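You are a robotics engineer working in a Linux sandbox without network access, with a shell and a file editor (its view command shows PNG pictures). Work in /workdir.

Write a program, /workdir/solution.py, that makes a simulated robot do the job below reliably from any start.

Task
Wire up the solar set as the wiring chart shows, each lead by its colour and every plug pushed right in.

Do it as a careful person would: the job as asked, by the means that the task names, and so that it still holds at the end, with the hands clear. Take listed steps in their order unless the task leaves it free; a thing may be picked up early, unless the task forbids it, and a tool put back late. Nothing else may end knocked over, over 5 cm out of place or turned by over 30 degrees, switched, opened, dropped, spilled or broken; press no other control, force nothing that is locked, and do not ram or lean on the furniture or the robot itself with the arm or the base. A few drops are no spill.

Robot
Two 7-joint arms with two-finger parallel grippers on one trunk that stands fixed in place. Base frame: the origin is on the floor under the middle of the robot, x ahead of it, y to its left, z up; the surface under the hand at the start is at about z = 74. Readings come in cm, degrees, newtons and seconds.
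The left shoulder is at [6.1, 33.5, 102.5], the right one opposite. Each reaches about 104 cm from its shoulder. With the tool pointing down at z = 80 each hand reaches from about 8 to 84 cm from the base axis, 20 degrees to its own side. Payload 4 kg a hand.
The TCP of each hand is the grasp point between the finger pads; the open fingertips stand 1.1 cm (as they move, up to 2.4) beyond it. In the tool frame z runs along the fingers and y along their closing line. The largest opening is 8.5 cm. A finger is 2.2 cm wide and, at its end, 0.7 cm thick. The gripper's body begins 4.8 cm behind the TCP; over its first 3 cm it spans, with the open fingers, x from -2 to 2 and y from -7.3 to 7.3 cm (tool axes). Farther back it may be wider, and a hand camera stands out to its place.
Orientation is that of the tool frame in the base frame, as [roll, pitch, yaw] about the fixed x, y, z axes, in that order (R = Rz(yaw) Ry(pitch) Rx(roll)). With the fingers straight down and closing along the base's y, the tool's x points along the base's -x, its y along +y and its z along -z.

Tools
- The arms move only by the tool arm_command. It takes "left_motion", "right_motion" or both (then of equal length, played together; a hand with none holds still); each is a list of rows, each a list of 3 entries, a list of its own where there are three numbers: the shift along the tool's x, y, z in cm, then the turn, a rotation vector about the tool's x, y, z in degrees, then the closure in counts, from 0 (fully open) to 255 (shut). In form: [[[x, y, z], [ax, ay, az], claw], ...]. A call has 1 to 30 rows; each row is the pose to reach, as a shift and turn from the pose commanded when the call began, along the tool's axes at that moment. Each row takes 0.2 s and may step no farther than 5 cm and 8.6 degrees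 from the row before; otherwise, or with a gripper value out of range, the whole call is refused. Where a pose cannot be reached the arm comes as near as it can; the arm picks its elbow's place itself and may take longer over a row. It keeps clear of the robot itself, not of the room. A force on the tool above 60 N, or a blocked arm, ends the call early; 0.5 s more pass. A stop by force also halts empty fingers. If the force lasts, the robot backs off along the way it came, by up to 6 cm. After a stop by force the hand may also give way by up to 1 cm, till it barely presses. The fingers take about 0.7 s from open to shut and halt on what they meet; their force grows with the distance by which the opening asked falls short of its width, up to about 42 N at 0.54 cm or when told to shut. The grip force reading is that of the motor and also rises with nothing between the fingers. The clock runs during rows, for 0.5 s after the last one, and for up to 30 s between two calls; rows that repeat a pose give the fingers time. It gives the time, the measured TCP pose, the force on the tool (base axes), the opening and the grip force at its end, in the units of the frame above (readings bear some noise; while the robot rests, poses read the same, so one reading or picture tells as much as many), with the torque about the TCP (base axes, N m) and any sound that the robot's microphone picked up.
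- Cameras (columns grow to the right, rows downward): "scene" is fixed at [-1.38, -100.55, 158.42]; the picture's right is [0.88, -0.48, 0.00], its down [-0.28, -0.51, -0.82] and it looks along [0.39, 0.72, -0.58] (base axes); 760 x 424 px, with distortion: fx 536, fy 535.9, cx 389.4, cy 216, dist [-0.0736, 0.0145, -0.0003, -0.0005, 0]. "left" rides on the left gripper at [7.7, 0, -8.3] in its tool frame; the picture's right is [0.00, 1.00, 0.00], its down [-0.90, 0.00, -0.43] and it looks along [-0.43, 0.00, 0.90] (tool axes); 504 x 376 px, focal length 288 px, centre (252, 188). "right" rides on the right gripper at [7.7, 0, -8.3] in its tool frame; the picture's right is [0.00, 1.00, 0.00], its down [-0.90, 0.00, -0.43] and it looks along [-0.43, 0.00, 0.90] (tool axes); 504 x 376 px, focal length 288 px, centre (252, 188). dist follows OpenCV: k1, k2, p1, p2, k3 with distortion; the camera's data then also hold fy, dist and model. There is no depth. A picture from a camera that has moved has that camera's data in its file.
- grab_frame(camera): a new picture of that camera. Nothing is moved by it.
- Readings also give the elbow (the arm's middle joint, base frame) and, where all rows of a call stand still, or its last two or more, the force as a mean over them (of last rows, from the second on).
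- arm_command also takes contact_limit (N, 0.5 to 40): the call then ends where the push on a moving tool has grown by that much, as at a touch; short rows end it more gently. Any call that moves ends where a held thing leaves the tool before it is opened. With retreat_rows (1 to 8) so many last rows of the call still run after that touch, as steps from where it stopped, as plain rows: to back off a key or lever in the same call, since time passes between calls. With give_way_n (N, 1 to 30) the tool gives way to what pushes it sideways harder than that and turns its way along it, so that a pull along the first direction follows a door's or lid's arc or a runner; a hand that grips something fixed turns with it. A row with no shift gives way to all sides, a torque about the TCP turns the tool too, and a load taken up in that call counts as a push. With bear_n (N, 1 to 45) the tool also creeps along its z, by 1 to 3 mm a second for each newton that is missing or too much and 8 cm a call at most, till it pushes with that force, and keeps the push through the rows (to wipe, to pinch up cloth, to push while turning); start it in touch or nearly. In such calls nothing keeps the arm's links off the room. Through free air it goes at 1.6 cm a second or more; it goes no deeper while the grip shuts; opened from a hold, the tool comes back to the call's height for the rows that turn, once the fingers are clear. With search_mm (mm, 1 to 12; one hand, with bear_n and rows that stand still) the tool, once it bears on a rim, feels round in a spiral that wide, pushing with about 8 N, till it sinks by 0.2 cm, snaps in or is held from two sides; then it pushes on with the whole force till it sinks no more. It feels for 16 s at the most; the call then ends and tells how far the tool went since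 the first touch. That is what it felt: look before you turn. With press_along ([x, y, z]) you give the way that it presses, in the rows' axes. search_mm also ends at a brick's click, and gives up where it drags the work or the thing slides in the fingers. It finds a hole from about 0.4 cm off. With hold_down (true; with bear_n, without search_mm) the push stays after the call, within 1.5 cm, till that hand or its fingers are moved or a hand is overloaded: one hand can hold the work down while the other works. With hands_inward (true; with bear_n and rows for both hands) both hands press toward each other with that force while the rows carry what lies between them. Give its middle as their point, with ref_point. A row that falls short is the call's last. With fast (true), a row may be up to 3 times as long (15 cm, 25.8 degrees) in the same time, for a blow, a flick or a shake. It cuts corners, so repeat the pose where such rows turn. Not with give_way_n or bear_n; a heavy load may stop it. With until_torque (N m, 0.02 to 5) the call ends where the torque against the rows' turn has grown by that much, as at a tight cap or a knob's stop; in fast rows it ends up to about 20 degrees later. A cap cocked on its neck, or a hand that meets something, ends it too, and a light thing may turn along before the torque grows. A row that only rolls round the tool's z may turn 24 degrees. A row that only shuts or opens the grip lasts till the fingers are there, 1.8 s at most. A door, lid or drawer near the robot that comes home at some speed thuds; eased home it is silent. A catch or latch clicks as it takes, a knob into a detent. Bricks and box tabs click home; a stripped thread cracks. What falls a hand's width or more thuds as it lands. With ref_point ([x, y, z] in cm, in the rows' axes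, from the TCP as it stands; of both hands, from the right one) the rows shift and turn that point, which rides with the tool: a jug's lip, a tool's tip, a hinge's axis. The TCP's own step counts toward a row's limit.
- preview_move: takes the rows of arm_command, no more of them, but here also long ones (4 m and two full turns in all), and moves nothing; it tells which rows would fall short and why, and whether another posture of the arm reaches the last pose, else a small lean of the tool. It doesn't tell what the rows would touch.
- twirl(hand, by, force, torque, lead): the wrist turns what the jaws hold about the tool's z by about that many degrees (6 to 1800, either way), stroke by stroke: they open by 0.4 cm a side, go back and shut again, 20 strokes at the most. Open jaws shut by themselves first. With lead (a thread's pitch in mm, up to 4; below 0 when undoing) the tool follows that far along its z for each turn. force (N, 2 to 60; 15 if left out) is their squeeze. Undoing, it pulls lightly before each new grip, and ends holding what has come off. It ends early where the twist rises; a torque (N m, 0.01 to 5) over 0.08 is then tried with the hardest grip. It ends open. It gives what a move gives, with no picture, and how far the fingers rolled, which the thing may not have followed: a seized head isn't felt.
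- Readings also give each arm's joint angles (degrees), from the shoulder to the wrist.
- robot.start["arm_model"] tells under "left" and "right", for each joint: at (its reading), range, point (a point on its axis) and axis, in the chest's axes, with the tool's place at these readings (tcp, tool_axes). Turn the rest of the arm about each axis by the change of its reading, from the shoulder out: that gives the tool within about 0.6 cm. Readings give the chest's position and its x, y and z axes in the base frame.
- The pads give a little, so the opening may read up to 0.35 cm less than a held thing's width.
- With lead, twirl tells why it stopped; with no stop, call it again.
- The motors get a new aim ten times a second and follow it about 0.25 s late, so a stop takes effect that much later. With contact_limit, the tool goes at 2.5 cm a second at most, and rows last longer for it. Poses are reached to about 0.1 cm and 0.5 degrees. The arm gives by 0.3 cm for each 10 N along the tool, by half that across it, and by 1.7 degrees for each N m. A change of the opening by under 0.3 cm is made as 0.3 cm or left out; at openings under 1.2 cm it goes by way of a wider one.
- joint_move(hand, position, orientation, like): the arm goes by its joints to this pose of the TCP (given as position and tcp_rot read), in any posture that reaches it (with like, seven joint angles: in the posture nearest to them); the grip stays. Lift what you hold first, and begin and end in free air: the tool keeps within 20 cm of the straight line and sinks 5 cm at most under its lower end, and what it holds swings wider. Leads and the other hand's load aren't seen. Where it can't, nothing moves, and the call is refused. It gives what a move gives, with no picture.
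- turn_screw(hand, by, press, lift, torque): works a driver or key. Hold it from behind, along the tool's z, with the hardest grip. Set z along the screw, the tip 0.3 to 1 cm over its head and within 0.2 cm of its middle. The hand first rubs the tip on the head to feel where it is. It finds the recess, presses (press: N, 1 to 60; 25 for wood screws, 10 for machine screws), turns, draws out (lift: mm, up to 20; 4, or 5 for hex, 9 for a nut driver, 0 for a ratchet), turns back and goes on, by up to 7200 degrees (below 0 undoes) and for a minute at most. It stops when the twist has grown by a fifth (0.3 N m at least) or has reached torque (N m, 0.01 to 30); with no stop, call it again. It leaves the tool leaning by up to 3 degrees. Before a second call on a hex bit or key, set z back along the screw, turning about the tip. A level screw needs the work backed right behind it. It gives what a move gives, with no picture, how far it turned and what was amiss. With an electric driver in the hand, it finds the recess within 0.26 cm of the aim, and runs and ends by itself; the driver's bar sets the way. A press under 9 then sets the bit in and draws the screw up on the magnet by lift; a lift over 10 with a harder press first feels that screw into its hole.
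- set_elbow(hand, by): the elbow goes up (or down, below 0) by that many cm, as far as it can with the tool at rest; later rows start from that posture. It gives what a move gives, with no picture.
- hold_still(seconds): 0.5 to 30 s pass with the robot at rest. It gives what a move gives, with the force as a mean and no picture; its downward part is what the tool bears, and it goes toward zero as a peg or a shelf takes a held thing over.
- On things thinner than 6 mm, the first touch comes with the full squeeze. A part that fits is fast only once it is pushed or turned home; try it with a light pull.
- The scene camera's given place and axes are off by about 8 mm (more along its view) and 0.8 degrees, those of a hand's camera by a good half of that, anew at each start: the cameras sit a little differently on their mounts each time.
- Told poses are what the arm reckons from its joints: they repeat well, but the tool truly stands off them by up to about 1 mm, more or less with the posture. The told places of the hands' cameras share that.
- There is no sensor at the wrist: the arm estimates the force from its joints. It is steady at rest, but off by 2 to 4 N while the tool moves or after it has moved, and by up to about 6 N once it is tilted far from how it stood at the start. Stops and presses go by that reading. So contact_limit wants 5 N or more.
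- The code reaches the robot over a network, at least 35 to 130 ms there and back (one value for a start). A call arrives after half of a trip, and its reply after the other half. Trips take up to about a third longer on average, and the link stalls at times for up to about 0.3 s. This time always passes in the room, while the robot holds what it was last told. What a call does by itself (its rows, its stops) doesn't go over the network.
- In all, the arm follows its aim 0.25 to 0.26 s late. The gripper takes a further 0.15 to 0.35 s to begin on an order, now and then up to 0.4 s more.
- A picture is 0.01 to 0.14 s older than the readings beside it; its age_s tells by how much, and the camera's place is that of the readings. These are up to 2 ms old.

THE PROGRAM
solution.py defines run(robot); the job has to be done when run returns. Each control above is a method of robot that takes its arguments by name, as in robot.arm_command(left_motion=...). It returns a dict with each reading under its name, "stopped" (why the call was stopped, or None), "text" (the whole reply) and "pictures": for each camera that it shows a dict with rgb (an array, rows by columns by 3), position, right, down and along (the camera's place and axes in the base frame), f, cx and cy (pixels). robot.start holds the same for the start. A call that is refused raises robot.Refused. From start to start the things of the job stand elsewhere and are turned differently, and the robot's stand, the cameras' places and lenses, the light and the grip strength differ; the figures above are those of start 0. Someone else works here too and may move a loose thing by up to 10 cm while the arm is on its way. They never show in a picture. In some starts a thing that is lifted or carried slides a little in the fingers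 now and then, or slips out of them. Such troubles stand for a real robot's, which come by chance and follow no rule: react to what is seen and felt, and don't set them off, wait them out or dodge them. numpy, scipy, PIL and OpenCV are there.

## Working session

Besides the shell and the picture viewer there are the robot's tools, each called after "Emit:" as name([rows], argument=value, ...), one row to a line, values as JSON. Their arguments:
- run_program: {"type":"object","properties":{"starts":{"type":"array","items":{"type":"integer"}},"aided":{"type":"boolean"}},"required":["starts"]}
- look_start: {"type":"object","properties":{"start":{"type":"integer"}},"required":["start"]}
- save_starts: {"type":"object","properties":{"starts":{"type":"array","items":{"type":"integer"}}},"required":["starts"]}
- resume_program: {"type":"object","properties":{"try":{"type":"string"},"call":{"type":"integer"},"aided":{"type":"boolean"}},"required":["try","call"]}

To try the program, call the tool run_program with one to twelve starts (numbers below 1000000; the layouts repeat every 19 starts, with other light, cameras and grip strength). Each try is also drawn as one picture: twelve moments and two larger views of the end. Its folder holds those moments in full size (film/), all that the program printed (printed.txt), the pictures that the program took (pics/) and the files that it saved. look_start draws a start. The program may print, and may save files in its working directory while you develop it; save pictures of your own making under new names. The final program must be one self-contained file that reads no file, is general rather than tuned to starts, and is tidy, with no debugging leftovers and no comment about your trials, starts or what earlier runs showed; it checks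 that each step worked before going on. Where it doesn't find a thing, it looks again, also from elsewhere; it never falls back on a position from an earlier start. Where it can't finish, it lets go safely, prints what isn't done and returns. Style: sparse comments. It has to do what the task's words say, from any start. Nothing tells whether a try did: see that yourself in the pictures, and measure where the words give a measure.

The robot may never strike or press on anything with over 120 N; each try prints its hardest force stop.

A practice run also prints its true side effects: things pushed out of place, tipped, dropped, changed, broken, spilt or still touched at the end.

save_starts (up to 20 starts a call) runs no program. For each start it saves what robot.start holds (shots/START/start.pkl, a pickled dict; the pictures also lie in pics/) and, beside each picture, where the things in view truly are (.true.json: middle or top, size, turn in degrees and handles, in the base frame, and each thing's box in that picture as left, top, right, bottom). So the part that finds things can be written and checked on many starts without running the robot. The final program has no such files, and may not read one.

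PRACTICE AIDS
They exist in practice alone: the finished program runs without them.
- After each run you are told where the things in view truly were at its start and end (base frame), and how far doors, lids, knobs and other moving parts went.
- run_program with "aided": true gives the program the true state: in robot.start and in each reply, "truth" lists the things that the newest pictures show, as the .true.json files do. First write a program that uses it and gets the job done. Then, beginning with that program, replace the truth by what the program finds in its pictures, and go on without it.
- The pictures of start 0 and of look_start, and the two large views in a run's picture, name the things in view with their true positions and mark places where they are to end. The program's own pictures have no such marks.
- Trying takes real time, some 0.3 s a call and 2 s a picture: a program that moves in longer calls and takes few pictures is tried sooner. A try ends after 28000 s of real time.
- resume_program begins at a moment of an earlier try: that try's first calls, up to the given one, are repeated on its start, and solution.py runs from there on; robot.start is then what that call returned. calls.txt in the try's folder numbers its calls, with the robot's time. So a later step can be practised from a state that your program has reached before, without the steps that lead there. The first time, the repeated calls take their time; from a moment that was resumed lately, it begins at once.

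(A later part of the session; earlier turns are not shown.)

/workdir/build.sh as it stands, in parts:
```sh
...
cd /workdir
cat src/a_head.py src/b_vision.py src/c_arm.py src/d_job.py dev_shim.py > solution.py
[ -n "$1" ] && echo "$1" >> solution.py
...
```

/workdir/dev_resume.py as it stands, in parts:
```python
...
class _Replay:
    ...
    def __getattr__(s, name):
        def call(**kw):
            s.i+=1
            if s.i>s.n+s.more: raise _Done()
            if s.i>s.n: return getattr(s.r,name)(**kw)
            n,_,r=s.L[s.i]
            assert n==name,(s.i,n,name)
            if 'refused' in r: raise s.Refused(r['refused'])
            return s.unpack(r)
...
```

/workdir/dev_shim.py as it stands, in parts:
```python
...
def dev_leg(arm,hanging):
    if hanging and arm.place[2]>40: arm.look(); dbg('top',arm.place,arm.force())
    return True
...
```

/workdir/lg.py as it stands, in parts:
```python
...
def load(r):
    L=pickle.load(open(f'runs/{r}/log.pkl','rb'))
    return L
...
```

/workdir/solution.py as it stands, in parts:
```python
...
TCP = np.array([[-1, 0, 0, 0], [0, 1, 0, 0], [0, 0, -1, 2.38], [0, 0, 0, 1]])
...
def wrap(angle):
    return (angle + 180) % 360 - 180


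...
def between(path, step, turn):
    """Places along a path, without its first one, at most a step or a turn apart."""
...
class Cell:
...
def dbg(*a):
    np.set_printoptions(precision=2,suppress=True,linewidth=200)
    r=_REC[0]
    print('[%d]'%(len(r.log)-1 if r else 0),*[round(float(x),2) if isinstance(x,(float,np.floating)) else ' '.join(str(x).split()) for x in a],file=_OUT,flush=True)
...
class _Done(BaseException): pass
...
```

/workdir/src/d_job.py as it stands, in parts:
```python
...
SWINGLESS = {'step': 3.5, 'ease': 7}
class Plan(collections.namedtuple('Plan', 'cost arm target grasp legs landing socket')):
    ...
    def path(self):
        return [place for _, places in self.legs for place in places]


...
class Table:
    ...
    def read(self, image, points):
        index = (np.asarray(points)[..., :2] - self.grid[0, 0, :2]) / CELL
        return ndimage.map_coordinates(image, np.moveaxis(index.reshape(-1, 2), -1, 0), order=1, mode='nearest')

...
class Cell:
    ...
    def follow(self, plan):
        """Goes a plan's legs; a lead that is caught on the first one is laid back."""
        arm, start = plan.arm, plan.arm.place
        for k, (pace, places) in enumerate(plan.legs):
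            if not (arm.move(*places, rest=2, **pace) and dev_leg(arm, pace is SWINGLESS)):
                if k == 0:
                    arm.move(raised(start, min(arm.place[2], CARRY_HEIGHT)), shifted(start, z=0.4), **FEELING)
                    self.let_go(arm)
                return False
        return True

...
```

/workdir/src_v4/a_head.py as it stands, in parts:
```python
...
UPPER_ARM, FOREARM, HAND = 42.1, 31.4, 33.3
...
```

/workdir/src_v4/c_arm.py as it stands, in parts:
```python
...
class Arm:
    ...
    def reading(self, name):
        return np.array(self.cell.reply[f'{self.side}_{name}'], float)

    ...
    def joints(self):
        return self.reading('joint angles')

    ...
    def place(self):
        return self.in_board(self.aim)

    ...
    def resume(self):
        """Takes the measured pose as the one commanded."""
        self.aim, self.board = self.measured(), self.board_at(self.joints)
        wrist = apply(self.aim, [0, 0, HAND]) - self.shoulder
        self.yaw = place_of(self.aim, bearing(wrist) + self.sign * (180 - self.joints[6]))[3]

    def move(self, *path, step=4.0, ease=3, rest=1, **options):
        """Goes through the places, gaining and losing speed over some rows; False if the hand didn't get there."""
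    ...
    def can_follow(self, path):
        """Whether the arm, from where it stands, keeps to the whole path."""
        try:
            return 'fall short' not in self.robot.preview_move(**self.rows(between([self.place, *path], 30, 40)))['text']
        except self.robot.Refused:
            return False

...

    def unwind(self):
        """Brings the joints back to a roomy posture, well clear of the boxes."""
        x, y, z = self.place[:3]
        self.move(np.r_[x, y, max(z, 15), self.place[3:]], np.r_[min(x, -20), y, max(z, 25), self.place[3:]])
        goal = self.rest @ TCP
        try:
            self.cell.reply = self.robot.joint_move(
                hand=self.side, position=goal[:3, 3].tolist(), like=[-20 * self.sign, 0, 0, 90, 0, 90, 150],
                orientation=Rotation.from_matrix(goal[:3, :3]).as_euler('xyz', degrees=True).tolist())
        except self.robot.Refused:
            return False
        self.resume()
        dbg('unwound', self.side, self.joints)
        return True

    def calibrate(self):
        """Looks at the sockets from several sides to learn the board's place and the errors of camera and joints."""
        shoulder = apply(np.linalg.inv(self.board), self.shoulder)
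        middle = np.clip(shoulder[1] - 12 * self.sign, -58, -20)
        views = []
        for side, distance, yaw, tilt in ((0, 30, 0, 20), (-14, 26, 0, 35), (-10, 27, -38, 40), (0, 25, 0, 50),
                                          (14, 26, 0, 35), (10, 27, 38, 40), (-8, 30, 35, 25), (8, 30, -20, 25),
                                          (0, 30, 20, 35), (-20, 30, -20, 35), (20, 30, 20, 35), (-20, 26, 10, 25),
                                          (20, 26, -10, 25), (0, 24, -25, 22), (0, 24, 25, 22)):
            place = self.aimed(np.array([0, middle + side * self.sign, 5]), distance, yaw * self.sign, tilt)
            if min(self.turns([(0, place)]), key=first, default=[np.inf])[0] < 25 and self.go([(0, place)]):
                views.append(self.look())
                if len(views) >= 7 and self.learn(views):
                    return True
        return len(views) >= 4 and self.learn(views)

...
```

```bash
cd /workdir; python3 - <<'E'
p='src/c_arm.py'; s=open(p).read()
a=s.index('    def unwind(self'); b=s.index('    def calibrate(self')
s=s[:a]+'''    def jump(self, pose, like):
        """Goes by the joints to a pose in the base frame, in a posture like the one given."""
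        goal = pose @ TCP
        try:
            self.cell.reply = self.robot.joint_move(
                hand=self.side, position=goal[:3, 3].tolist(), like=[float(angle) for angle in like],
                orientation=Rotation.from_matrix(goal[:3, :3]).as_euler('xyz', degrees=True).tolist())
        except self.robot.Refused:
            return False
        self.resume()
        dbg('jumped', self.side, self.joints, self.place)
        return True

    def unwind(self):
        """Brings the joints back to a roomy posture, well clear of the boxes."""
        x, y, z = self.place[:3]
        self.move(np.r_[x, y, max(z, 15), self.place[3:]], np.r_[min(x, -20), y, max(z, 25), self.place[3:]])
        return self.jump(self.rest, [-20 * self.sign, 0, 0, 90, 0, 90, 150])

    def make_room(self, path):
        """Turns the shoulder round where the upper arm has leaned past the vertical and would wind up on this path."""
        first_joint, lean, third_joint, *others = self.joints
        if -25 < lean < 0 and abs(first_joint) > 80 and not self.can_follow(path):
            self.jump(self.aim, [wrap(first_joint + 180), -lean, wrap(third_joint + 180), *others])

'''+s[b:]
open(p,'w').write(s)
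p='src/d_job.py'; s=open(p).read()
s=s.replace('''        for k, (pace, places) in enumerate(plan.legs):
''','''        for k, (pace, places) in enumerate(plan.legs):
            if pace is SWINGLESS:
                arm.make_room(places)
''')
open(p,'w').write(s)
E
cat > res.sh <<'E'
#!/bin/bash
cd /workdir; ./build.sh; cat dev_resume.py >> solution.py; echo "RESUME=[$1]" >> solution.py; python3 -m py_compile solution.py
E
chmod +x res.sh; ./res.sh "('014_start12',41,16),('014_start16',66,16),('014_start2',474,16),('014_start10',109,16),('014_start9',227,16)"
```

```text
1349 solution.py
```

Emit:
resume_program(try="014_start12", call=41, aided=true)

```text
start 12: the program crashed; ended at 62 s after 0 calls; force stops 0; side effects: wv yellow a is still touched; picture: runs/016_start12/film.png
truly, at the start (base frame, cm): yellow lead middle [60.0, 20.7, 74.2]; yellow plug middle [58.8, 32.6, 74.6], turned 16.0 degrees; yellow plug middle [62.9, 33.4, 74.6], turned -174.0 degrees; red lead middle [51.9, -0.8, 74.3]; red plug middle [49.9, 11.9, 74.6], turned 172.0 degrees; red plug middle [54.1, 11.9, 74.6], turned 168.0 degrees; black lead middle [62.6, -28.0, 74.3]; black plug middle [58.7, -15.6, 74.6], turned 165.0 degrees; black plug middle [62.9, -15.0, 74.6], turned 33.0 degrees; white lead middle [41.8, -3.3, 74.3]; white plug middle [42.2, 9.7, 74.6], turned 156.0 degrees; white plug middle [46.3, 8.9, 74.6], turned 2.0 degrees; blue lead middle [47.4, 28.9, 74.3]; blue plug middle [44.7, 41.6, 74.6], turned 178.0 degrees; blue plug middle [48.9, 41.8, 74.6], turned 96.0 degrees; orange lead middle [60.7, -2.0, 74.2]
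truly, at the end (base frame, cm): yellow lead middle [54.9, 17.8, 103.2]; yellow plug middle [60.5, 16.0, 124.4], turned -3.0 degrees; yellow plug middle [53.1, 17.2, 80.4], turned -10.0 degrees; red lead middle [51.9, -0.8, 74.3]; red plug middle [49.9, 11.9, 74.6], turned 172.0 degrees; black lead middle [62.6, -28.0, 74.3]; black plug middle [58.7, -15.6, 74.6], turned 165.0 degrees; black plug middle [62.9, -15.0, 74.6], turned 33.0 degrees; white lead middle [41.8, -3.3, 74.3]; white plug middle [42.2, 9.7, 74.6], turned 156.0 degrees; white plug middle [46.3, 8.9, 74.6], turned 2.0 degrees; blue lead middle [47.4, 28.9, 74.3]; blue plug middle [44.7, 41.6, 74.6], turned 176.0 degrees; blue plug middle [48.9, 41.8, 74.6], turned 98.0 degrees; orange lead middle [60.7, -2.0, 74.2]; orange plug middle [58.1, 10.7, 74.6], turned 3.0 degrees
Traceback (most recent call last):
  File "solution.py", line 1372, in run
    if np.allclose(L[n][2]['left_position']+L[n][2]['right_position'],list(robot.start['left_position'])+list(robot.start['right_position']),atol=0.15): break
                   ~~~~~~~^^^^^^^^^^^^^^^^^
KeyError: 'left_position'
```

Emit:
resume_program(try="014_start16", call=66, aided=true)

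```text
start 16: the program crashed; ended at 105 s after 0 calls; force stops 0; side effects: wv yellow a is still touched; picture: runs/017_start16/film.png
truly, at the start (base frame, cm): yellow lead middle [44.6, 13.7, 74.4]; yellow plug middle [41.4, 26.3, 74.6], turned -179.0 degrees; yellow plug middle [46.5, 26.5, 74.6], turned -179.0 degrees; red lead middle [45.5, -13.9, 74.4]; red plug middle [44.7, -0.9, 74.6], turned -9.0 degrees; red plug middle [48.8, -1.8, 74.6], turned -7.0 degrees; black lead middle [50.6, -37.9, 74.4]; black plug middle [52.7, -25.5, 74.6], turned -35.0 degrees; black plug middle [57.5, -26.4, 74.6], turned -56.0 degrees; white lead middle [37.2, -10.5, 74.3]; white plug middle [36.4, 2.4, 74.6], turned 161.0 degrees; white plug middle [40.6, 2.0, 74.6], turned 7.0 degrees; blue lead middle [41.6, 22.3, 74.2]; blue plug middle [42.0, 36.0, 74.6], turned 158.0 degrees; blue plug middle [45.9, 33.7, 74.6], turned 173.0 degrees; orange lead middle [52.9, -4.7, 74.3]
truly, at the end (base frame, cm): yellow lead middle [45.9, 2.7, 103.2]; yellow plug middle [51.4, 3.0, 124.4], turned 164.0 degrees; yellow plug middle [45.8, 4.1, 80.1], turned 167.0 degrees; red lead middle [45.5, -13.9, 74.4]; red plug middle [44.7, -0.9, 74.6], turned -9.0 degrees; red plug middle [48.8, -1.8, 74.6], turned -7.0 degrees; black lead middle [50.6, -37.9, 74.4]; black plug middle [52.7, -25.5, 74.6], turned -35.0 degrees; black plug middle [57.5, -26.4, 74.6], turned -56.0 degrees; white lead middle [37.2, -10.5, 74.3]; white plug middle [36.4, 2.4, 74.6], turned 161.0 degrees; white plug middle [40.6, 2.0, 74.6], turned 7.0 degrees; blue lead middle [41.6, 22.3, 74.3]; blue plug middle [42.0, 36.0, 74.6], turned 153.0 degrees; blue plug middle [45.9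, 33.7, 74.6], turned 171.0 degrees; orange lead middle [52.9, -4.7, 74.3]
Traceback (most recent call last):
  File "solution.py", line 1372, in run
    if np.allclose(L[n][2]['left_position']+L[n][2]['right_position'],list(robot.start['left_position'])+list(robot.start['right_position']),atol=0.15): break
                   ~~~~~~~^^^^^^^^^^^^^^^^^
KeyError: 'left_position'
```

Emit:
resume_program(try="014_start10", call=109, aided=true)

```text
start 10: the program crashed; ended at 197 s after 0 calls; force stops 0; side effects: wv orange a is still touched; picture: runs/018_start10/film.png
truly, at the start (base frame, cm): yellow lead middle [48.6, 17.3, 74.3]; yellow plug middle [49.0, 30.2, 74.6], turned -5.0 degrees; yellow plug middle [53.2, 29.4, 74.6], turned 159.0 degrees; red lead middle [42.3, -21.2, 74.3]; red plug middle [39.0, -9.7, 74.6], turned 9.0 degrees; red plug middle [43.2, -9.2, 74.6], turned 165.0 degrees; black lead middle [49.9, -50.6, 74.3]; black plug middle [49.3, -37.7, 74.6], turned 150.0 degrees; black plug middle [53.5, -38.1, 74.6], turned 19.0 degrees; white lead middle [39.6, -11.9, 74.3]; white plug middle [31.5, -1.8, 74.6], turned -170.0 degrees; white plug middle [35.2, 0.3, 74.6], turned 55.0 degrees; blue lead middle [40.3, 4.5, 74.2]; blue plug middle [39.1, 17.6, 74.6], turned 167.0 degrees; blue plug middle [43.2, 16.9, 74.6], turned 40.0 degrees; orange lead middle [51.8, -21.8, 74.2]
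truly, at the end (base frame, cm): yellow lead middle [44.2, 16.5, 77.5]; yellow plug middle [55.6, 5.8, 79.0], turned -48.0 degrees; yellow plug middle [55.6, 26.0, 79.0], turned 89.0 degrees; red lead middle [42.3, -21.2, 74.3]; red plug middle [39.0, -9.7, 74.6], turned 9.0 degrees; red plug middle [43.2, -9.2, 74.6], turned -180.0 degrees; black lead middle [49.9, -50.6, 74.3]; black plug middle [49.3, -37.7, 74.6], turned 150.0 degrees; black plug middle [53.5, -38.1, 74.6], turned 19.0 degrees; white lead middle [39.6, -11.9, 74.2]; white plug middle [31.5, -1.8, 74.6], turned 45.0 degrees; white plug middle [35.2, 0.3, 74.6], turned 58.0 degrees; blue lead middle [40.2, 4.6, 74.2]; blue plug middle [38.8, 17.8, 74.6], turned 166.0 degrees; blue plug middle [43.2, 16.9, 74.6], turned 5.0 degrees; orange lead middle [38.4, -10.7, 77.1]
Traceback (most recent call last):
  File "solution.py", line 1372, in run
    if np.allclose(L[n][2]['left_position']+L[n][2]['right_position'],list(robot.start['left_position'])+list(robot.start['right_position']),atol=0.15): break
                   ~~~~~~~^^^^^^^^^^^^^^^^^
KeyError: 'left_position'
```

```bash
cd /workdir; ./res.sh "('014_start12',40,16),('014_start16',65,16),('014_start10',109,16),('014_start9',227,16)"
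```

```text
1349 solution.py
```

Emit:
resume_program(try="014_start12", call=40, aided=true)

```text
start 12: the program ran to its end; ended at 105 s after 16 calls; force stops 0; side effects: none; picture: runs/019_start12/film.png
truly, at the start (base frame, cm): yellow lead middle [60.0, 20.7, 74.2]; yellow plug middle [58.8, 32.6, 74.6], turned 16.0 degrees; yellow plug middle [62.9, 33.4, 74.6], turned -174.0 degrees; red lead middle [51.9, -0.8, 74.3]; red plug middle [49.9, 11.9, 74.6], turned 172.0 degrees; red plug middle [54.1, 11.9, 74.6], turned 168.0 degrees; black lead middle [62.6, -28.0, 74.3]; black plug middle [58.7, -15.6, 74.6], turned 165.0 degrees; black plug middle [62.9, -15.0, 74.6], turned 33.0 degrees; white lead middle [41.8, -3.3, 74.3]; white plug middle [42.2, 9.7, 74.6], turned 156.0 degrees; white plug middle [46.3, 8.9, 74.6], turned 2.0 degrees; blue lead middle [47.4, 28.9, 74.3]; blue plug middle [44.7, 41.6, 74.6], turned 178.0 degrees; blue plug middle [48.9, 41.8, 74.6], turned 96.0 degrees; orange lead middle [60.7, -2.0, 74.2]
truly, at the end (base frame, cm): yellow lead middle [49.0, 27.8, 74.5]; yellow plug middle [60.5, 24.2, 74.6], turned 72.0 degrees; yellow plug middle [56.6, 16.3, 74.6], turned 60.0 degrees; red lead middle [51.9, -0.8, 74.3]; red plug middle [49.9, 11.9, 74.6], turned 172.0 degrees; red plug middle [54.1, 11.9, 74.6], turned 168.0 degrees; black lead middle [62.6, -28.0, 74.3]; black plug middle [58.7, -15.6, 74.6], turned 165.0 degrees; white lead middle [41.8, -3.3, 74.3]; white plug middle [42.2, 9.7, 74.6], turned 156.0 degrees; white plug middle [46.3, 8.9, 74.6], turned 2.0 degrees; blue lead middle [47.4, 28.9, 74.2]; blue plug middle [44.7, 41.6, 74.6], turned 177.0 degrees; blue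 plug middle [48.9, 41.8, 74.6], turned 105.0 degrees; orange lead middle [60.7, -2.0, 74.2]; orange plug middle [58.1, 10.7, 74.6], turned 3.0 degrees
wall 105 s, cpu 5 s
[41] top [ -6.5 -30.01 49.99 -0.01 45. 0. ] [2.6 1.5 0.6]
[43] REFUSED joint_move it found no way there; nothing moved
[44] carried False 1.2 [2.6 1.2 0.1] 68.6
[44] TROUBLE the plug could not be carried
[50] jumped left [-13.4 -8.2 6.2 103.3 0.8 84.7 154.3] [-36.91 -4.05 33.96 45.11 0.17 -0.1 ]
[53] find yellow -21.48 [ -6.3 -21.8 -17.8 0.85] [-10.2 -29.8 -29.2 0.84]
[53] PLUG
[56] plan 70.7 left [ -7. -22. -18. 0.] [-12. -23.] [-8. 0. 0. 12.] solar panel out
```

Emit:
resume_program(try="014_start16", call=65, aided=true)

```text
start 16: the program ran to its end; ended at 140 s after 16 calls; force stops 0; side effects: none; picture: runs/020_start16/film.png
truly, at the start (base frame, cm): yellow lead middle [44.6, 13.7, 74.4]; yellow plug middle [41.4, 26.3, 74.6], turned -179.0 degrees; yellow plug middle [46.5, 26.5, 74.6], turned -179.0 degrees; red lead middle [45.5, -13.9, 74.4]; red plug middle [44.7, -0.9, 74.6], turned -9.0 degrees; red plug middle [48.8, -1.8, 74.6], turned -7.0 degrees; black lead middle [50.6, -37.9, 74.4]; black plug middle [52.7, -25.5, 74.6], turned -35.0 degrees; black plug middle [57.5, -26.4, 74.6], turned -56.0 degrees; white lead middle [37.2, -10.5, 74.3]; white plug middle [36.4, 2.4, 74.6], turned 161.0 degrees; white plug middle [40.6, 2.0, 74.6], turned 7.0 degrees; blue lead middle [41.6, 22.3, 74.2]; blue plug middle [42.0, 36.0, 74.6], turned 158.0 degrees; blue plug middle [45.9, 33.7, 74.6], turned 173.0 degrees; orange lead middle [52.9, -4.7, 74.3]
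truly, at the end (base frame, cm): yellow lead middle [41.5, 23.3, 74.5]; yellow plug middle [56.3, 29.4, 74.6], turned -80.0 degrees; yellow plug middle [46.0, 7.1, 74.6], turned -154.0 degrees; red lead middle [45.5, -13.9, 74.4]; red plug middle [44.7, -0.9, 74.6], turned -9.0 degrees; red plug middle [48.8, -1.8, 74.6], turned -7.0 degrees; black lead middle [50.6, -37.9, 74.4]; black plug middle [52.7, -25.5, 74.6], turned -35.0 degrees; black plug middle [57.5, -26.4, 74.6], turned -56.0 degrees; white lead middle [37.2, -10.5, 74.3]; white plug middle [36.4, 2.4, 74.6], turned 161.0 degrees; white plug middle [40.6, 2.0, 74.6], turned 7.0 degrees; blue lead middle [41.6, 22.3, 74.2]; blue plug middle [42.0, 36.0, 74.6], turned 158.0 degrees; blue plug middle [45.9, 33.7, 74.6], turned 16.0 degrees; orange lead middle [52.9, -4.7, 74.3]
wall 54 s, cpu 6 s
[66] top [-10.58 -33.04 49.91 -0.01 45.02 0.04] [-0.7 1.29 -2.1 ]
[68] REFUSED joint_move it found no way there; nothing moved
[69] carried False 1.16 [-1.9 -0.31 -0.2 ] 114.1
[69] TROUBLE the plug could not be carried
[75] jumped left [-171.1 7.8 -150.9 102.2 3.8 84.8 154.6] [-31.77 5.93 34.09 45.11 -0.23 -0.18]
[78] find yellow -6.53 [-5.5 -6.7 5. 0.91] [-15.9 -29. -69.8 0.9]
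[78] PLUG
[81] plan 25.5 left [-6. -7. 5. 0.] [-16. -29.] [-8. 0. 0. 0.] solar panel out
```

Emit:
resume_program(try="014_start10", call=109, aided=true)

```text
start 10: the program ran to its end; ended at 223 s after 16 calls; force stops 0; side effects: none; picture: runs/021_start10/film.png
truly, at the start (base frame, cm): yellow lead middle [48.6, 17.3, 74.3]; yellow plug middle [49.0, 30.2, 74.6], turned -5.0 degrees; yellow plug middle [53.2, 29.4, 74.6], turned 159.0 degrees; red lead middle [42.3, -21.2, 74.3]; red plug middle [39.0, -9.7, 74.6], turned 9.0 degrees; red plug middle [43.2, -9.2, 74.6], turned 165.0 degrees; black lead middle [49.9, -50.6, 74.3]; black plug middle [49.3, -37.7, 74.6], turned 150.0 degrees; black plug middle [53.5, -38.1, 74.6], turned 19.0 degrees; white lead middle [39.6, -11.9, 74.3]; white plug middle [31.5, -1.8, 74.6], turned -170.0 degrees; white plug middle [35.2, 0.3, 74.6], turned 55.0 degrees; blue lead middle [40.3, 4.5, 74.2]; blue plug middle [39.1, 17.6, 74.6], turned 167.0 degrees; blue plug middle [43.2, 16.9, 74.6], turned 40.0 degrees; orange lead middle [51.8, -21.8, 74.2]
truly, at the end (base frame, cm): yellow plug middle [55.6, 5.8, 79.0], turned -48.0 degrees; yellow plug middle [55.6, 26.0, 79.0], turned 89.0 degrees; red lead middle [42.3, -21.2, 74.3]; red plug middle [39.0, -9.7, 74.6], turned 9.0 degrees; red plug middle [43.2, -9.2, 74.6], turned -180.0 degrees; black lead middle [49.9, -50.6, 74.3]; black plug middle [49.3, -37.7, 74.6], turned 150.0 degrees; black plug middle [53.5, -38.1, 74.6], turned 19.0 degrees; white lead middle [39.6, -11.9, 74.2]; blue lead middle [40.2, 4.6, 74.2]; orange lead middle [38.6, -10.7, 77.1]; orange plug middle [55.6, -19.3, 79.0], turned -88.0 degrees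; green lead middle [42.6, -43.7, 74.2]; green plug middle [39.0, -31.2, 74.6], turned 165.0 degrees; green plug middle [43.1, -30.7, 74.6], turned 29.0 degrees
wall 48 s, cpu 6 s
[109] push 19 [-0.08 -0. 0.1 -0.04 -0.37 0.02] [-19.9 2.91 -0.38] False 1.19
[110] push 25 [ 0.61 -0. 0.3 -0.08 0.03 -0.17] [-21.9 1.01 0.02] False 1.16
[118] shove 10 [-0.9 -0.04 -0.04 0.04 -0.64 -0.18] [-14. 1.81 0.51] False 0.65
[119] shove 20 [-0.87 -0.09 -0.14 -0.44 -0.34 0.02] [-22. 0.92 -1.28] False 0.65
[120] shove 27 [-0.46 0. 0.01 0.05 -0.14 -0.08] [-25.8 1.12 -1.18] True 0.65
```

```bash
cd /workdir; python3 - <<'E'
p='src/c_arm.py'; s=open(p).read()
a=s.index('    def jump(self'); b=s.index('    def calibrate(self')
old=open('src_v4/c_arm.py').read()
s=s[:a]+old[old.index('    def unwind(self'):old.index('    def calibrate(self')]+'''    def make_room(self, path):
        """Lowers the elbow where the upper arm stands so steep that the shoulder would wind up on this path."""
        for _ in range(3):
            if abs(self.joints[0]) < 80 or self.can_follow(path):
                return
            self.cell.reply = self.robot.set_elbow(hand=self.side, by=-4)
            self.resume()
            dbg('elbow', self.joints, self.place, self.reply_text() if 0 else '')

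'''+s[b:]
s=s.replace(", self.reply_text() if 0 else ''","")
open(p,'w').write(s)
E
sed -i 's/^            n,_,r=s.L\[s.i\]$/            n,_,r=s.L[s.i]\n            if name=="preview_move" and n!=name: s.i-=1; return {"text":""}/' dev_resume.py
grep -n "top" runs/014_start2/dbg.txt | tail -3
./res.sh "('014_start12',40,12),('014_start16',65,12),('014_start11',89,12)"
```

```text
166:[449] STOPPED stopped in row 8 (right hand): the held thing left the tool; the commanded pose is now the measured one
174:[474] top [ -14.48 -91.75 50.01 -359.96 45.04 0.08] [-0.41 2.4 -0.6 ]
184:[502] top [ -10.5 -85.79 50.01 -360.02 45.02 0.08] [-0.21 3. 0.4 ]
1348 solution.py
```

Emit:
resume_program(try="014_start12", call=40, aided=true)

```text
start 12: the program ran to its end; ended at 91 s after 12 calls; force stops 0; side effects: none; picture: runs/022_start12/film.png
truly, at the start (base frame, cm): yellow lead middle [60.0, 20.7, 74.2]; yellow plug middle [58.8, 32.6, 74.6], turned 16.0 degrees; yellow plug middle [62.9, 33.4, 74.6], turned -174.0 degrees; red lead middle [51.9, -0.8, 74.3]; red plug middle [49.9, 11.9, 74.6], turned 172.0 degrees; red plug middle [54.1, 11.9, 74.6], turned 168.0 degrees; black lead middle [62.6, -28.0, 74.3]; black plug middle [58.7, -15.6, 74.6], turned 165.0 degrees; black plug middle [62.9, -15.0, 74.6], turned 33.0 degrees; white lead middle [41.8, -3.3, 74.3]; white plug middle [42.2, 9.7, 74.6], turned 156.0 degrees; white plug middle [46.3, 8.9, 74.6], turned 2.0 degrees; blue lead middle [47.4, 28.9, 74.3]; blue plug middle [44.7, 41.6, 74.6], turned 178.0 degrees; blue plug middle [48.9, 41.8, 74.6], turned 96.0 degrees; orange lead middle [60.7, -2.0, 74.2]
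truly, at the end (base frame, cm): yellow lead middle [48.8, 28.2, 74.5]; yellow plug middle [60.2, 24.6, 74.6], turned 70.0 degrees; yellow plug middle [56.6, 16.8, 74.6], turned 61.0 degrees; red lead middle [51.9, -0.8, 74.3]; red plug middle [54.1, 11.9, 74.6], turned 168.0 degrees; black lead middle [62.6, -28.0, 74.3]; black plug middle [58.7, -15.6, 74.6], turned 165.0 degrees; white lead middle [41.8, -3.3, 74.3]; white plug middle [42.2, 9.7, 74.6], turned 156.0 degrees; white plug middle [46.3, 8.9, 74.6], turned 2.0 degrees; blue lead middle [47.4, 28.9, 74.2]; blue plug middle [44.7, 41.6, 74.6], turned 177.0 degrees; blue plug middle [48.9, 41.8, 74.6], turned 104.0 degrees; green lead middle [43.3, -26.7, 74.3]; green plug middle [48.4, -14.8, 74.6], turned 133.0 degrees; green plug middle [51.9, -17.0, 74.6], turned -20.0 degrees
wall 69 s, cpu 3 s
[42] top [ -6.5 -30.01 49.99 -0.01 45. 0. ] [2.6 1.5 0.6]
[44] elbow [-94.6 -18.8 -94.6 77.7 -15.8 55.2 175.6] [ -6.49 -29.94 49.94 -0.03 45.11 0.02]
[46] elbow [-94.6 -18.8 -94.7 77.7 -15.8 55.2 175.5] [ -6.48 -29.94 49.93 -0.1 45.11 -0.05]
[48] elbow [-94.6 -18.8 -94.7 77.7 -15.8 55.2 175.5] [ -6.48 -29.94 49.93 -0.1 45.11 -0.05]
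[49] carried False 1.2 [2. 1.3 0. ] 72.3
[49] TROUBLE the plug could not be carried
```

Emit:
resume_program(try="014_start16", call=65, aided=true)

```text
start 16: the program ran to its end; ended at 138 s after 12 calls; force stops 0; side effects: none; picture: runs/023_start16/film.png
truly, at the start (base frame, cm): yellow lead middle [44.6, 13.7, 74.4]; yellow plug middle [41.4, 26.3, 74.6], turned -179.0 degrees; yellow plug middle [46.5, 26.5, 74.6], turned -179.0 degrees; red lead middle [45.5, -13.9, 74.4]; red plug middle [44.7, -0.9, 74.6], turned -9.0 degrees; red plug middle [48.8, -1.8, 74.6], turned -7.0 degrees; black lead middle [50.6, -37.9, 74.4]; black plug middle [52.7, -25.5, 74.6], turned -35.0 degrees; black plug middle [57.5, -26.4, 74.6], turned -56.0 degrees; white lead middle [37.2, -10.5, 74.3]; white plug middle [36.4, 2.4, 74.6], turned 161.0 degrees; white plug middle [40.6, 2.0, 74.6], turned 7.0 degrees; blue lead middle [41.6, 22.3, 74.2]; blue plug middle [42.0, 36.0, 74.6], turned 158.0 degrees; blue plug middle [45.9, 33.7, 74.6], turned 173.0 degrees; orange lead middle [52.9, -4.7, 74.3]
truly, at the end (base frame, cm): yellow lead middle [42.1, 23.8, 74.5]; yellow plug middle [56.8, 29.6, 74.6], turned -89.0 degrees; yellow plug middle [45.9, 6.9, 74.6], turned -65.0 degrees; red lead middle [45.5, -13.9, 74.4]; red plug middle [44.7, -0.9, 74.6], turned -9.0 degrees; red plug middle [48.8, -1.8, 74.6], turned -7.0 degrees; black lead middle [50.6, -37.9, 74.4]; black plug middle [52.7, -25.5, 74.6], turned -35.0 degrees; black plug middle [57.5, -26.4, 74.6], turned -56.0 degrees; white lead middle [37.2, -10.5, 74.3]; white plug middle [36.4, 2.4, 74.6], turned 161.0 degrees; white plug middle [40.6, 2.0, 74.6],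 turned 7.0 degrees; blue lead middle [41.6, 22.3, 74.3]; blue plug middle [42.0, 36.0, 74.6], turned 157.0 degrees; blue plug middle [45.9, 33.7, 74.6], turned 4.0 degrees; orange lead middle [52.9, -4.7, 74.3]
wall 43 s, cpu 4 s
[67] top [-10.58 -33.04 49.91 -0.01 45.02 0.04] [-0.7 1.29 -2.1 ]
[69] elbow [-73.8 -25.1 -90.5 74.8 -7.4 62.1 154.4] [-10.6 -33.02 49.99 -0.08 45.15 0.04]
[70] carried False 1.16 [-2.4 -0.31 -1.4 ] 116.4
[70] TROUBLE the plug could not be carried
[76] unwound left [-172.7 8.1 -152.4 102.5 3.8 84.5 154.6]
```

```bash
cd /workdir; cp src_v4/c_arm.py src/c_arm.py; python3 - <<'E'
p='src/d_job.py'; s=open(p).read()
s=s.replace('''            if pace is SWINGLESS:
                arm.make_room(places)
''','')
open(p,'w').write(s)
E
cat t_prev.py | head -30; python3 - <<'E'
from lg import *
L=load('014_start12'); print(L[29][0],len(L[29][1]['left_motion']),L[29][2]['text'][:600])
L=load('014_start16'); print(L[52][0],len(L[52][1]['left_motion']),L[52][2]['text'][:600])
L=load('023_start16'); print([l[2].get('text','')[:400] for l in L[66:71] if l[0] in ('preview_move','set_elbow')])
E
```

```text
from rp import *
import collections
SW=np.radians(np.arange(-60,61,10))
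def joints(a,poses,yaws):
    wrist=poses[:,:3,3]+33.3*poses[:,:3,2]-a.shoulder
    s=np.linalg.norm(wrist,axis=1,keepdims=True); u=wrist/s
    side=np.cross([0,0,1],u); side/=np.linalg.norm(side,axis=1,keepdims=True); up=np.cross(u,side)
    al=(42.1**2-31.4**2+s*s)/(2*s); r=np.sqrt(np.maximum(42.1**2-al**2,0))
    el=(al*u)[:,None]+r[:,None]*(np.cos(SW)[:,None]*up[:,None]+np.sin(SW)[:,None]*side[:,None]*a.sign)
    f=np.einsum('nki,nij->nkj',wrist[:,None]-el,poses[:,:3,:3]); f/=np.linalg.norm(f,axis=2,keepdims=True)
    j6=np.degrees(np.arccos(-f[...,2]))
    rough=180-a.sign*(yaws-np.degrees(np.arctan2(u[:,1],u[:,0])))
    j7=rough[:,None]+wrap(180+a.sign*np.degrees(np.arctan2(f[...,1],f[...,0]))-rough[:,None])
    return s[:,0],j6,j7
D=[]
for k in (0,1,2,4,5,6,7):
    R=Replay(f'010_start{k}'); last=None
    for i,l in enumerate(R.L):
        if 'left_opening' in l[2]: last=l[2]
        if l[0]!='preview_move' or 'text' not in l[2]: continue
        side=list(l[1])[0].split('_')[0]; a=R.arms[side]; R.cell.reply=last; a.resume()
        if a.reading('joint angles')[5]<0: continue
        poses=[]; yaws=[]; y=a.yaw
        for sh,tu,_ in l[1][side+'_motion']:
            T=np.eye(4); T[:3,:3]=Rotation.from_rotvec(tu,degrees=True).as_matrix(); T[:3,3]=sh
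            P=a.aim@TCP@T@np.linalg.inv(TCP); poses.append(P); y=place_of(P,y)[3]; yaws.append(y)
        s,j6,j7=joints(a,np.array(poses),np.array(yaws))
        m=re.search(r'\(row (\d+): ([^(;]*)',l[2]['text']); n=int(m[1]) if m else len(poses)+1
        for r in range(min(n,len(poses))):
            D.append((k,i,side,r+1==n,m[2] if m and r+1==n else '',s[r],j6[r],j7[r]))
preview_move 16 every row is in reach
preview_move 15 every row is in reach
['left hand would fall short: row 3, 4 (row 3: joint 3, 7 at its end (1 is at the shoulder); short by 10.5 cm and 8.0 degrees; another posture of the arm reaches the last pose)', 't: 111.9\nleft_position: [49.55, 3.02, 125.53]\nleft_tcp_rot: [179.7, 45.1, 179.7]\nleft_contact_force: [0.0, 2.8, -2.1]\nleft_wrist_torque: [-0.21, -0.18, 0.02]\nleft_opening: 1.16\nleft_finger_force: 30.1\nleft_joint angles: [-73.8, -25.1, -90.5, 74.8, -7.4, 62.1, 154.4]\nleft_elbow: [-0.3, 15.6, 140.3]\nright_position: [30.04, -42.02, 110.42]\nright_tcp_rot: [179.8, 0.0, 135.0]\nright_contact_force: [0.3,']
```

```bash
cd /workdir; ./res.sh "('014_start12',28,24),('014_start16',51,28),('014_start11',77,24)"; cat >> solution.py <<'E'
def _pv(arm,path,tag):
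    out=[]
    for step in (30,15,10,8,7,6,5,4,3):
        rows=between([arm.place,*path],step,max(8,step*2))
        if len(rows)<=30: out.append((step,len(rows),'short' in arm.robot.r.r.preview_move(**arm.rows(rows))['text']))
    dbg('pv',tag,out[0],out[len(out)//2],out[-1],arm.joints.round())
_f=Cell.follow
def follow(self,plan):
    arm=plan.arm
    for k,(pace,places) in enumerate(plan.legs):
        _pv(arm,[p for _,ps in plan.legs[k:] for p in ps],k)
        if not arm.move(*places,rest=2,**pace): dbg('failed',k,arm.joints.round()); raise _Done()
    raise _Done()
Cell.follow=follow
E
```

```text
1337 solution.py
```

Emit:
resume_program(try="014_start12", call=28)

```text
start 12: the program ran to its end; ended at 74 s after 49 calls; force stops 0; side effects: wv yellow a is still touched; picture: runs/024_start12/film.png
truly, at the start (base frame, cm): yellow lead middle [60.0, 20.7, 74.2]; yellow plug middle [58.8, 32.6, 74.6], turned 16.0 degrees; yellow plug middle [62.9, 33.4, 74.6], turned -174.0 degrees; red lead middle [51.9, -0.8, 74.3]; red plug middle [49.9, 11.9, 74.6], turned 172.0 degrees; red plug middle [54.1, 11.9, 74.6], turned 168.0 degrees; black lead middle [62.6, -28.0, 74.3]; black plug middle [58.7, -15.6, 74.6], turned 165.0 degrees; black plug middle [62.9, -15.0, 74.6], turned 33.0 degrees; white lead middle [41.8, -3.3, 74.3]; white plug middle [42.2, 9.7, 74.6], turned 156.0 degrees; white plug middle [46.3, 8.9, 74.6], turned 2.0 degrees; blue lead middle [47.4, 28.9, 74.3]; blue plug middle [44.7, 41.6, 74.6], turned 178.0 degrees; blue plug middle [48.9, 41.8, 74.6], turned 96.0 degrees; orange lead middle [60.7, -2.0, 74.2]
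truly, at the end (base frame, cm): yellow lead middle [53.3, 30.1, 90.8]; yellow plug middle [59.9, 28.5, 108.2], turned -3.0 degrees; yellow plug middle [56.0, 19.1, 74.9], turned 13.0 degrees; red lead middle [51.9, -0.8, 74.3]; red plug middle [49.9, 11.9, 74.6], turned 172.0 degrees; red plug middle [54.1, 11.9, 74.6], turned 168.0 degrees; black lead middle [62.6, -28.0, 74.3]; black plug middle [58.7, -15.6, 74.6], turned 165.0 degrees; black plug middle [62.9, -15.0, 74.6], turned 33.0 degrees; white lead middle [41.8, -3.3, 74.3]; white plug middle [42.2, 9.7, 74.6], turned 156.0 degrees; white plug middle [46.3, 8.9, 74.6], turned 2.0 degrees; blue lead middle [47.4, 28.9, 74.3]; blue plug middle [44.7, 41.6, 74.6], turned 176.0 degrees; blue plug middle [48.9, 41.8, 74.6], turned 98.0 degrees; orange lead middle [60.7, -2.0, 74.2]
wall 87 s, cpu 3 s
[29] plan 73.01 left [ -8. -14. 101. 0.] [-12. -26.] [-8. 0. 0. 0.] solar panel out
[33] hover [ -8.09 -13.3 0.6 101. -0. 0. ] 0.91 0.06
[36] gripped 1.2 31.3 [-0.37 0.01 -0.33 0.21 12. 0.03] [0.6 0.8 0.1]
[36] pv 0 (30, 13, False) (10, 23, False) (8, 28, False) [19. 52. 20. 85. -6. 49. 77.]
[37] pv 1 (30, 11, False) (10, 21, False) (7, 28, False) [21. 40. 21. 88. -2. 56. 76.]
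[38] pv 2 (30, 6, False) (7, 13, False) (3, 28, False) [-109. 13. -121. 104. 27. 40. 157.]
[39] pv 3 (30, 5, False) (7, 12, False) (3, 25, False) [-106. 14. -122. 92. 26. 52. 160.]
[40] pv 4 (30, 4, True) (7, 9, True) (3, 19, True) [-106. -10. -120. 77. 4. 54. 162.]
[41] failed 4 [-172. -8. -175. 96. 2. 44. 176.]
```

Emit:
resume_program(try="014_start16", call=51)

```text
start 16: the program ran to its end; ended at 83 s after 17 calls; force stops 0; side effects: none; picture: runs/025_start16/film.png
truly, at the start (base frame, cm): yellow lead middle [44.6, 13.7, 74.4]; yellow plug middle [41.4, 26.3, 74.6], turned -179.0 degrees; yellow plug middle [46.5, 26.5, 74.6], turned -179.0 degrees; red lead middle [45.5, -13.9, 74.4]; red plug middle [44.7, -0.9, 74.6], turned -9.0 degrees; red plug middle [48.8, -1.8, 74.6], turned -7.0 degrees; black lead middle [50.6, -37.9, 74.4]; black plug middle [52.7, -25.5, 74.6], turned -35.0 degrees; black plug middle [57.5, -26.4, 74.6], turned -56.0 degrees; white lead middle [37.2, -10.5, 74.3]; white plug middle [36.4, 2.4, 74.6], turned 161.0 degrees; white plug middle [40.6, 2.0, 74.6], turned 7.0 degrees; blue lead middle [41.6, 22.3, 74.2]; blue plug middle [42.0, 36.0, 74.6], turned 158.0 degrees; blue plug middle [45.9, 33.7, 74.6], turned 173.0 degrees; orange lead middle [52.9, -4.7, 74.3]
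truly, at the end (base frame, cm): yellow lead middle [40.0, 40.0, 74.9]; yellow plug middle [52.8, 40.1, 74.6], turned 92.0 degrees; yellow plug middle [47.3, 29.3, 74.8], turned 5.0 degrees; red lead middle [45.5, -13.9, 74.4]; red plug middle [44.7, -0.9, 74.6], turned -9.0 degrees; red plug middle [48.8, -1.8, 74.6], turned -7.0 degrees; black lead middle [50.6, -37.9, 74.4]; black plug middle [52.7, -25.5, 74.6], turned -35.0 degrees; black plug middle [57.5, -26.4, 74.6], turned -56.0 degrees; white lead middle [37.2, -10.5, 74.3]; white plug middle [36.4, 2.4, 74.6], turned 161.0 degrees; white plug middle [40.6, 2.0, 74.6], turned 7.0 degrees; blue lead middle [41.6, 22.3, 74.3]; blue plug middle [42.0, 36.0, 74.6], turned 156.0 degrees; blue plug middle [45.9, 33.7, 74.6], turned 4.0 degrees; orange lead middle [52.9, -4.7, 74.3]
wall 7 s, cpu 3 s
```

```bash
cd /workdir; python3 - <<'E'
p='src/c_arm.py'; s=open(p).read()
b=s.index('    def calibrate(self')
s=s[:b]+'''    def make_room(self, place):
        """Lowers the elbow where the way to a place would lead it over the shoulder, which winds up the joints."""
        elbow = self.reading('elbow') - self.shoulder
        way = self.board[:3, :3] @ (place - self.place)[:3]
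        aside = 0.8 * -way[1] * np.sign(elbow[1]) + 7
        if self.joints[1] > 0 and abs(self.joints[0]) > 70 and aside > abs(elbow[1]):
            by = np.sqrt(UPPER_ARM ** 2 - min(aside, 33) ** 2) - elbow[2]
            self.cell.reply = self.robot.set_elbow(hand=self.side, by=float(min(by, -1)))
            self.resume()
            dbg('elbow', by, self.joints, self.place)

'''+s[b:]
open(p,'w').write(s)
p='src/d_job.py'; s=open(p).read()
s=s.replace('''        for k, (pace, places) in enumerate(plan.legs):
''','''        for k, (pace, places) in enumerate(plan.legs):
            if pace is SWINGLESS and len(places) == 1:
                arm.make_room(places[0])
''')
open(p,'w').write(s)
E
sed -i "s/dbg('top',arm.place,arm.force())/dbg('top',arm.place,arm.force(),arm.joints)/" dev_shim.py
sed -i 's/^            if name=="preview_move" and n!=name: s.i-=1; return {"text":""}/            if name=="set_elbow" and n!=name:\n                s.i-=1; j=s.i\n                while "left_position" not in s.L[j][2]: j-=1\n                return s.unpack(s.L[j][2])/' dev_resume.py
./res.sh "('014_start12',39,9),('014_start16',64,9),('014_start11',88,9)"
```

```text
1350 solution.py
```

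Emit:
resume_program(try="014_start12", call=39)

```text
start 12: the program ran to its end; ended at 79 s after 9 calls; force stops 0; side effects: wv yellow a is still touched; picture: runs/026_start12/film.png
truly, at the start (base frame, cm): yellow lead middle [60.0, 20.7, 74.2]; yellow plug middle [58.8, 32.6, 74.6], turned 16.0 degrees; yellow plug middle [62.9, 33.4, 74.6], turned -174.0 degrees; red lead middle [51.9, -0.8, 74.3]; red plug middle [49.9, 11.9, 74.6], turned 172.0 degrees; red plug middle [54.1, 11.9, 74.6], turned 168.0 degrees; black lead middle [62.6, -28.0, 74.3]; black plug middle [58.7, -15.6, 74.6], turned 165.0 degrees; black plug middle [62.9, -15.0, 74.6], turned 33.0 degrees; white lead middle [41.8, -3.3, 74.3]; white plug middle [42.2, 9.7, 74.6], turned 156.0 degrees; white plug middle [46.3, 8.9, 74.6], turned 2.0 degrees; blue lead middle [47.4, 28.9, 74.3]; blue plug middle [44.7, 41.6, 74.6], turned 178.0 degrees; blue plug middle [48.9, 41.8, 74.6], turned 96.0 degrees; orange lead middle [60.7, -2.0, 74.2]
truly, at the end (base frame, cm): yellow lead middle [51.7, 39.0, 75.4]; yellow plug middle [65.1, 46.0, 79.0], turned -83.0 degrees; red lead middle [51.9, -0.8, 74.3]; red plug middle [49.9, 11.9, 74.6], turned 172.0 degrees; red plug middle [54.1, 11.9, 74.6], turned 168.0 degrees; black lead middle [62.6, -28.0, 74.3]; black plug middle [58.7, -15.6, 74.6], turned 165.0 degrees; black plug middle [62.9, -15.0, 74.6], turned 33.0 degrees; white lead middle [41.8, -3.3, 74.3]; white plug middle [42.2, 9.7, 74.6], turned 156.0 degrees; white plug middle [46.3, 8.9, 74.6], turned 2.0 degrees; blue lead middle [47.3, 28.9, 74.3]; blue plug middle [44.1, 41.5, 74.6], turned 8.0 degrees; blue plug middle [48.9, 41.8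, 74.6], turned 10.0 degrees; orange lead middle [60.7, -2.0, 74.2]; orange plug middle [58.1, 10.7, 74.6], turned 3.0 degrees
wall 46 s, cpu 3 s
[40] elbow -3.88 [ -77. 29. -119.9 91.6 54.7 68.2 137.3] [-11.45 -13.65 48.95 -0.23 44.79 -0.19]
[42] top [ -6.49 -30.01 49.97 0. 44.97 0.02] [1.2 1. 1.8] [-27.4 19.5 -81.3 77.6 55.1 70.3 126. ]
[43] carried True 1.2 [ 0.7 -0.5 1.5] 72.4
[47] push 7 [-0.59 -0. 0. -0.03 -0.22 0.16] [-5.7 1.3 -0.1] False 1.2
[48] push 13 [-0.42 -0.01 -0.01 0.13 -0.22 -0.04] [-11.7 2.19 0.2 ] False 1.2
```

Emit:
resume_program(try="014_start16", call=64)

```text
start 16: the program ran to its end; ended at 124 s after 9 calls; force stops 0; side effects: wv yellow a is still touched; picture: runs/027_start16/film.png
truly, at the start (base frame, cm): yellow lead middle [44.6, 13.7, 74.4]; yellow plug middle [41.4, 26.3, 74.6], turned -179.0 degrees; yellow plug middle [46.5, 26.5, 74.6], turned -179.0 degrees; red lead middle [45.5, -13.9, 74.4]; red plug middle [44.7, -0.9, 74.6], turned -9.0 degrees; red plug middle [48.8, -1.8, 74.6], turned -7.0 degrees; black lead middle [50.6, -37.9, 74.4]; black plug middle [52.7, -25.5, 74.6], turned -35.0 degrees; black plug middle [57.5, -26.4, 74.6], turned -56.0 degrees; white lead middle [37.2, -10.5, 74.3]; white plug middle [36.4, 2.4, 74.6], turned 161.0 degrees; white plug middle [40.6, 2.0, 74.6], turned 7.0 degrees; blue lead middle [41.6, 22.3, 74.2]; blue plug middle [42.0, 36.0, 74.6], turned 158.0 degrees; blue plug middle [45.9, 33.7, 74.6], turned 173.0 degrees; orange lead middle [52.9, -4.7, 74.3]
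truly, at the end (base frame, cm): yellow lead middle [45.0, 26.9, 76.7]; yellow plug middle [60.1, 36.0, 79.0], turned 90.0 degrees; yellow plug middle [45.1, 8.4, 74.6], turned 5.0 degrees; red lead middle [45.5, -13.9, 74.4]; red plug middle [44.7, -0.9, 74.6], turned -9.0 degrees; red plug middle [48.8, -1.8, 74.6], turned -7.0 degrees; black lead middle [50.6, -37.9, 74.4]; black plug middle [52.7, -25.5, 74.6], turned -35.0 degrees; black plug middle [57.5, -26.4, 74.6], turned -56.0 degrees; white lead middle [37.2, -10.5, 74.3]; white plug middle [36.4, 2.4, 74.6], turned 161.0 degrees; white plug middle [40.6, 2.0, 74.6], turned 7.0 degrees; blue lead middle [41.6, 22.3, 74.3]; blue plug middle [42.0, 36.0, 74.6], turned 141.0 degrees; blue plug middle [45.9, 33.7, 74.6], turned 171.0 degrees; orange lead middle [52.9, -4.7, 74.3]
wall 41 s, cpu 5 s
[65] elbow -11.28 [ -68. 51.7 -143. 96.5 75.3 98.8 129.7] [-11.54 4.03 48.87 -0.08 44.64 -0.02]
[67] top [-10.53 -32.97 50.01 0.1 45.1 0.04] [-0.31 1.5 -2.7 ] [ 2.6 23.5 -81.5 74.7 67.8 89.7 105.6]
[68] carried True 1.16 [-3.7 1.89 1.31] 117.8
[72] push 7 [-0.56 -0.05 0.05 0.02 -0.25 -0.26] [-6.81 2.78 -0.18] False 1.16
[73] push 13 [-0.36 -0.07 0.01 -0.04 -0.04 -0.06] [-12.21 1.76 -0.66] False 1.16
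```

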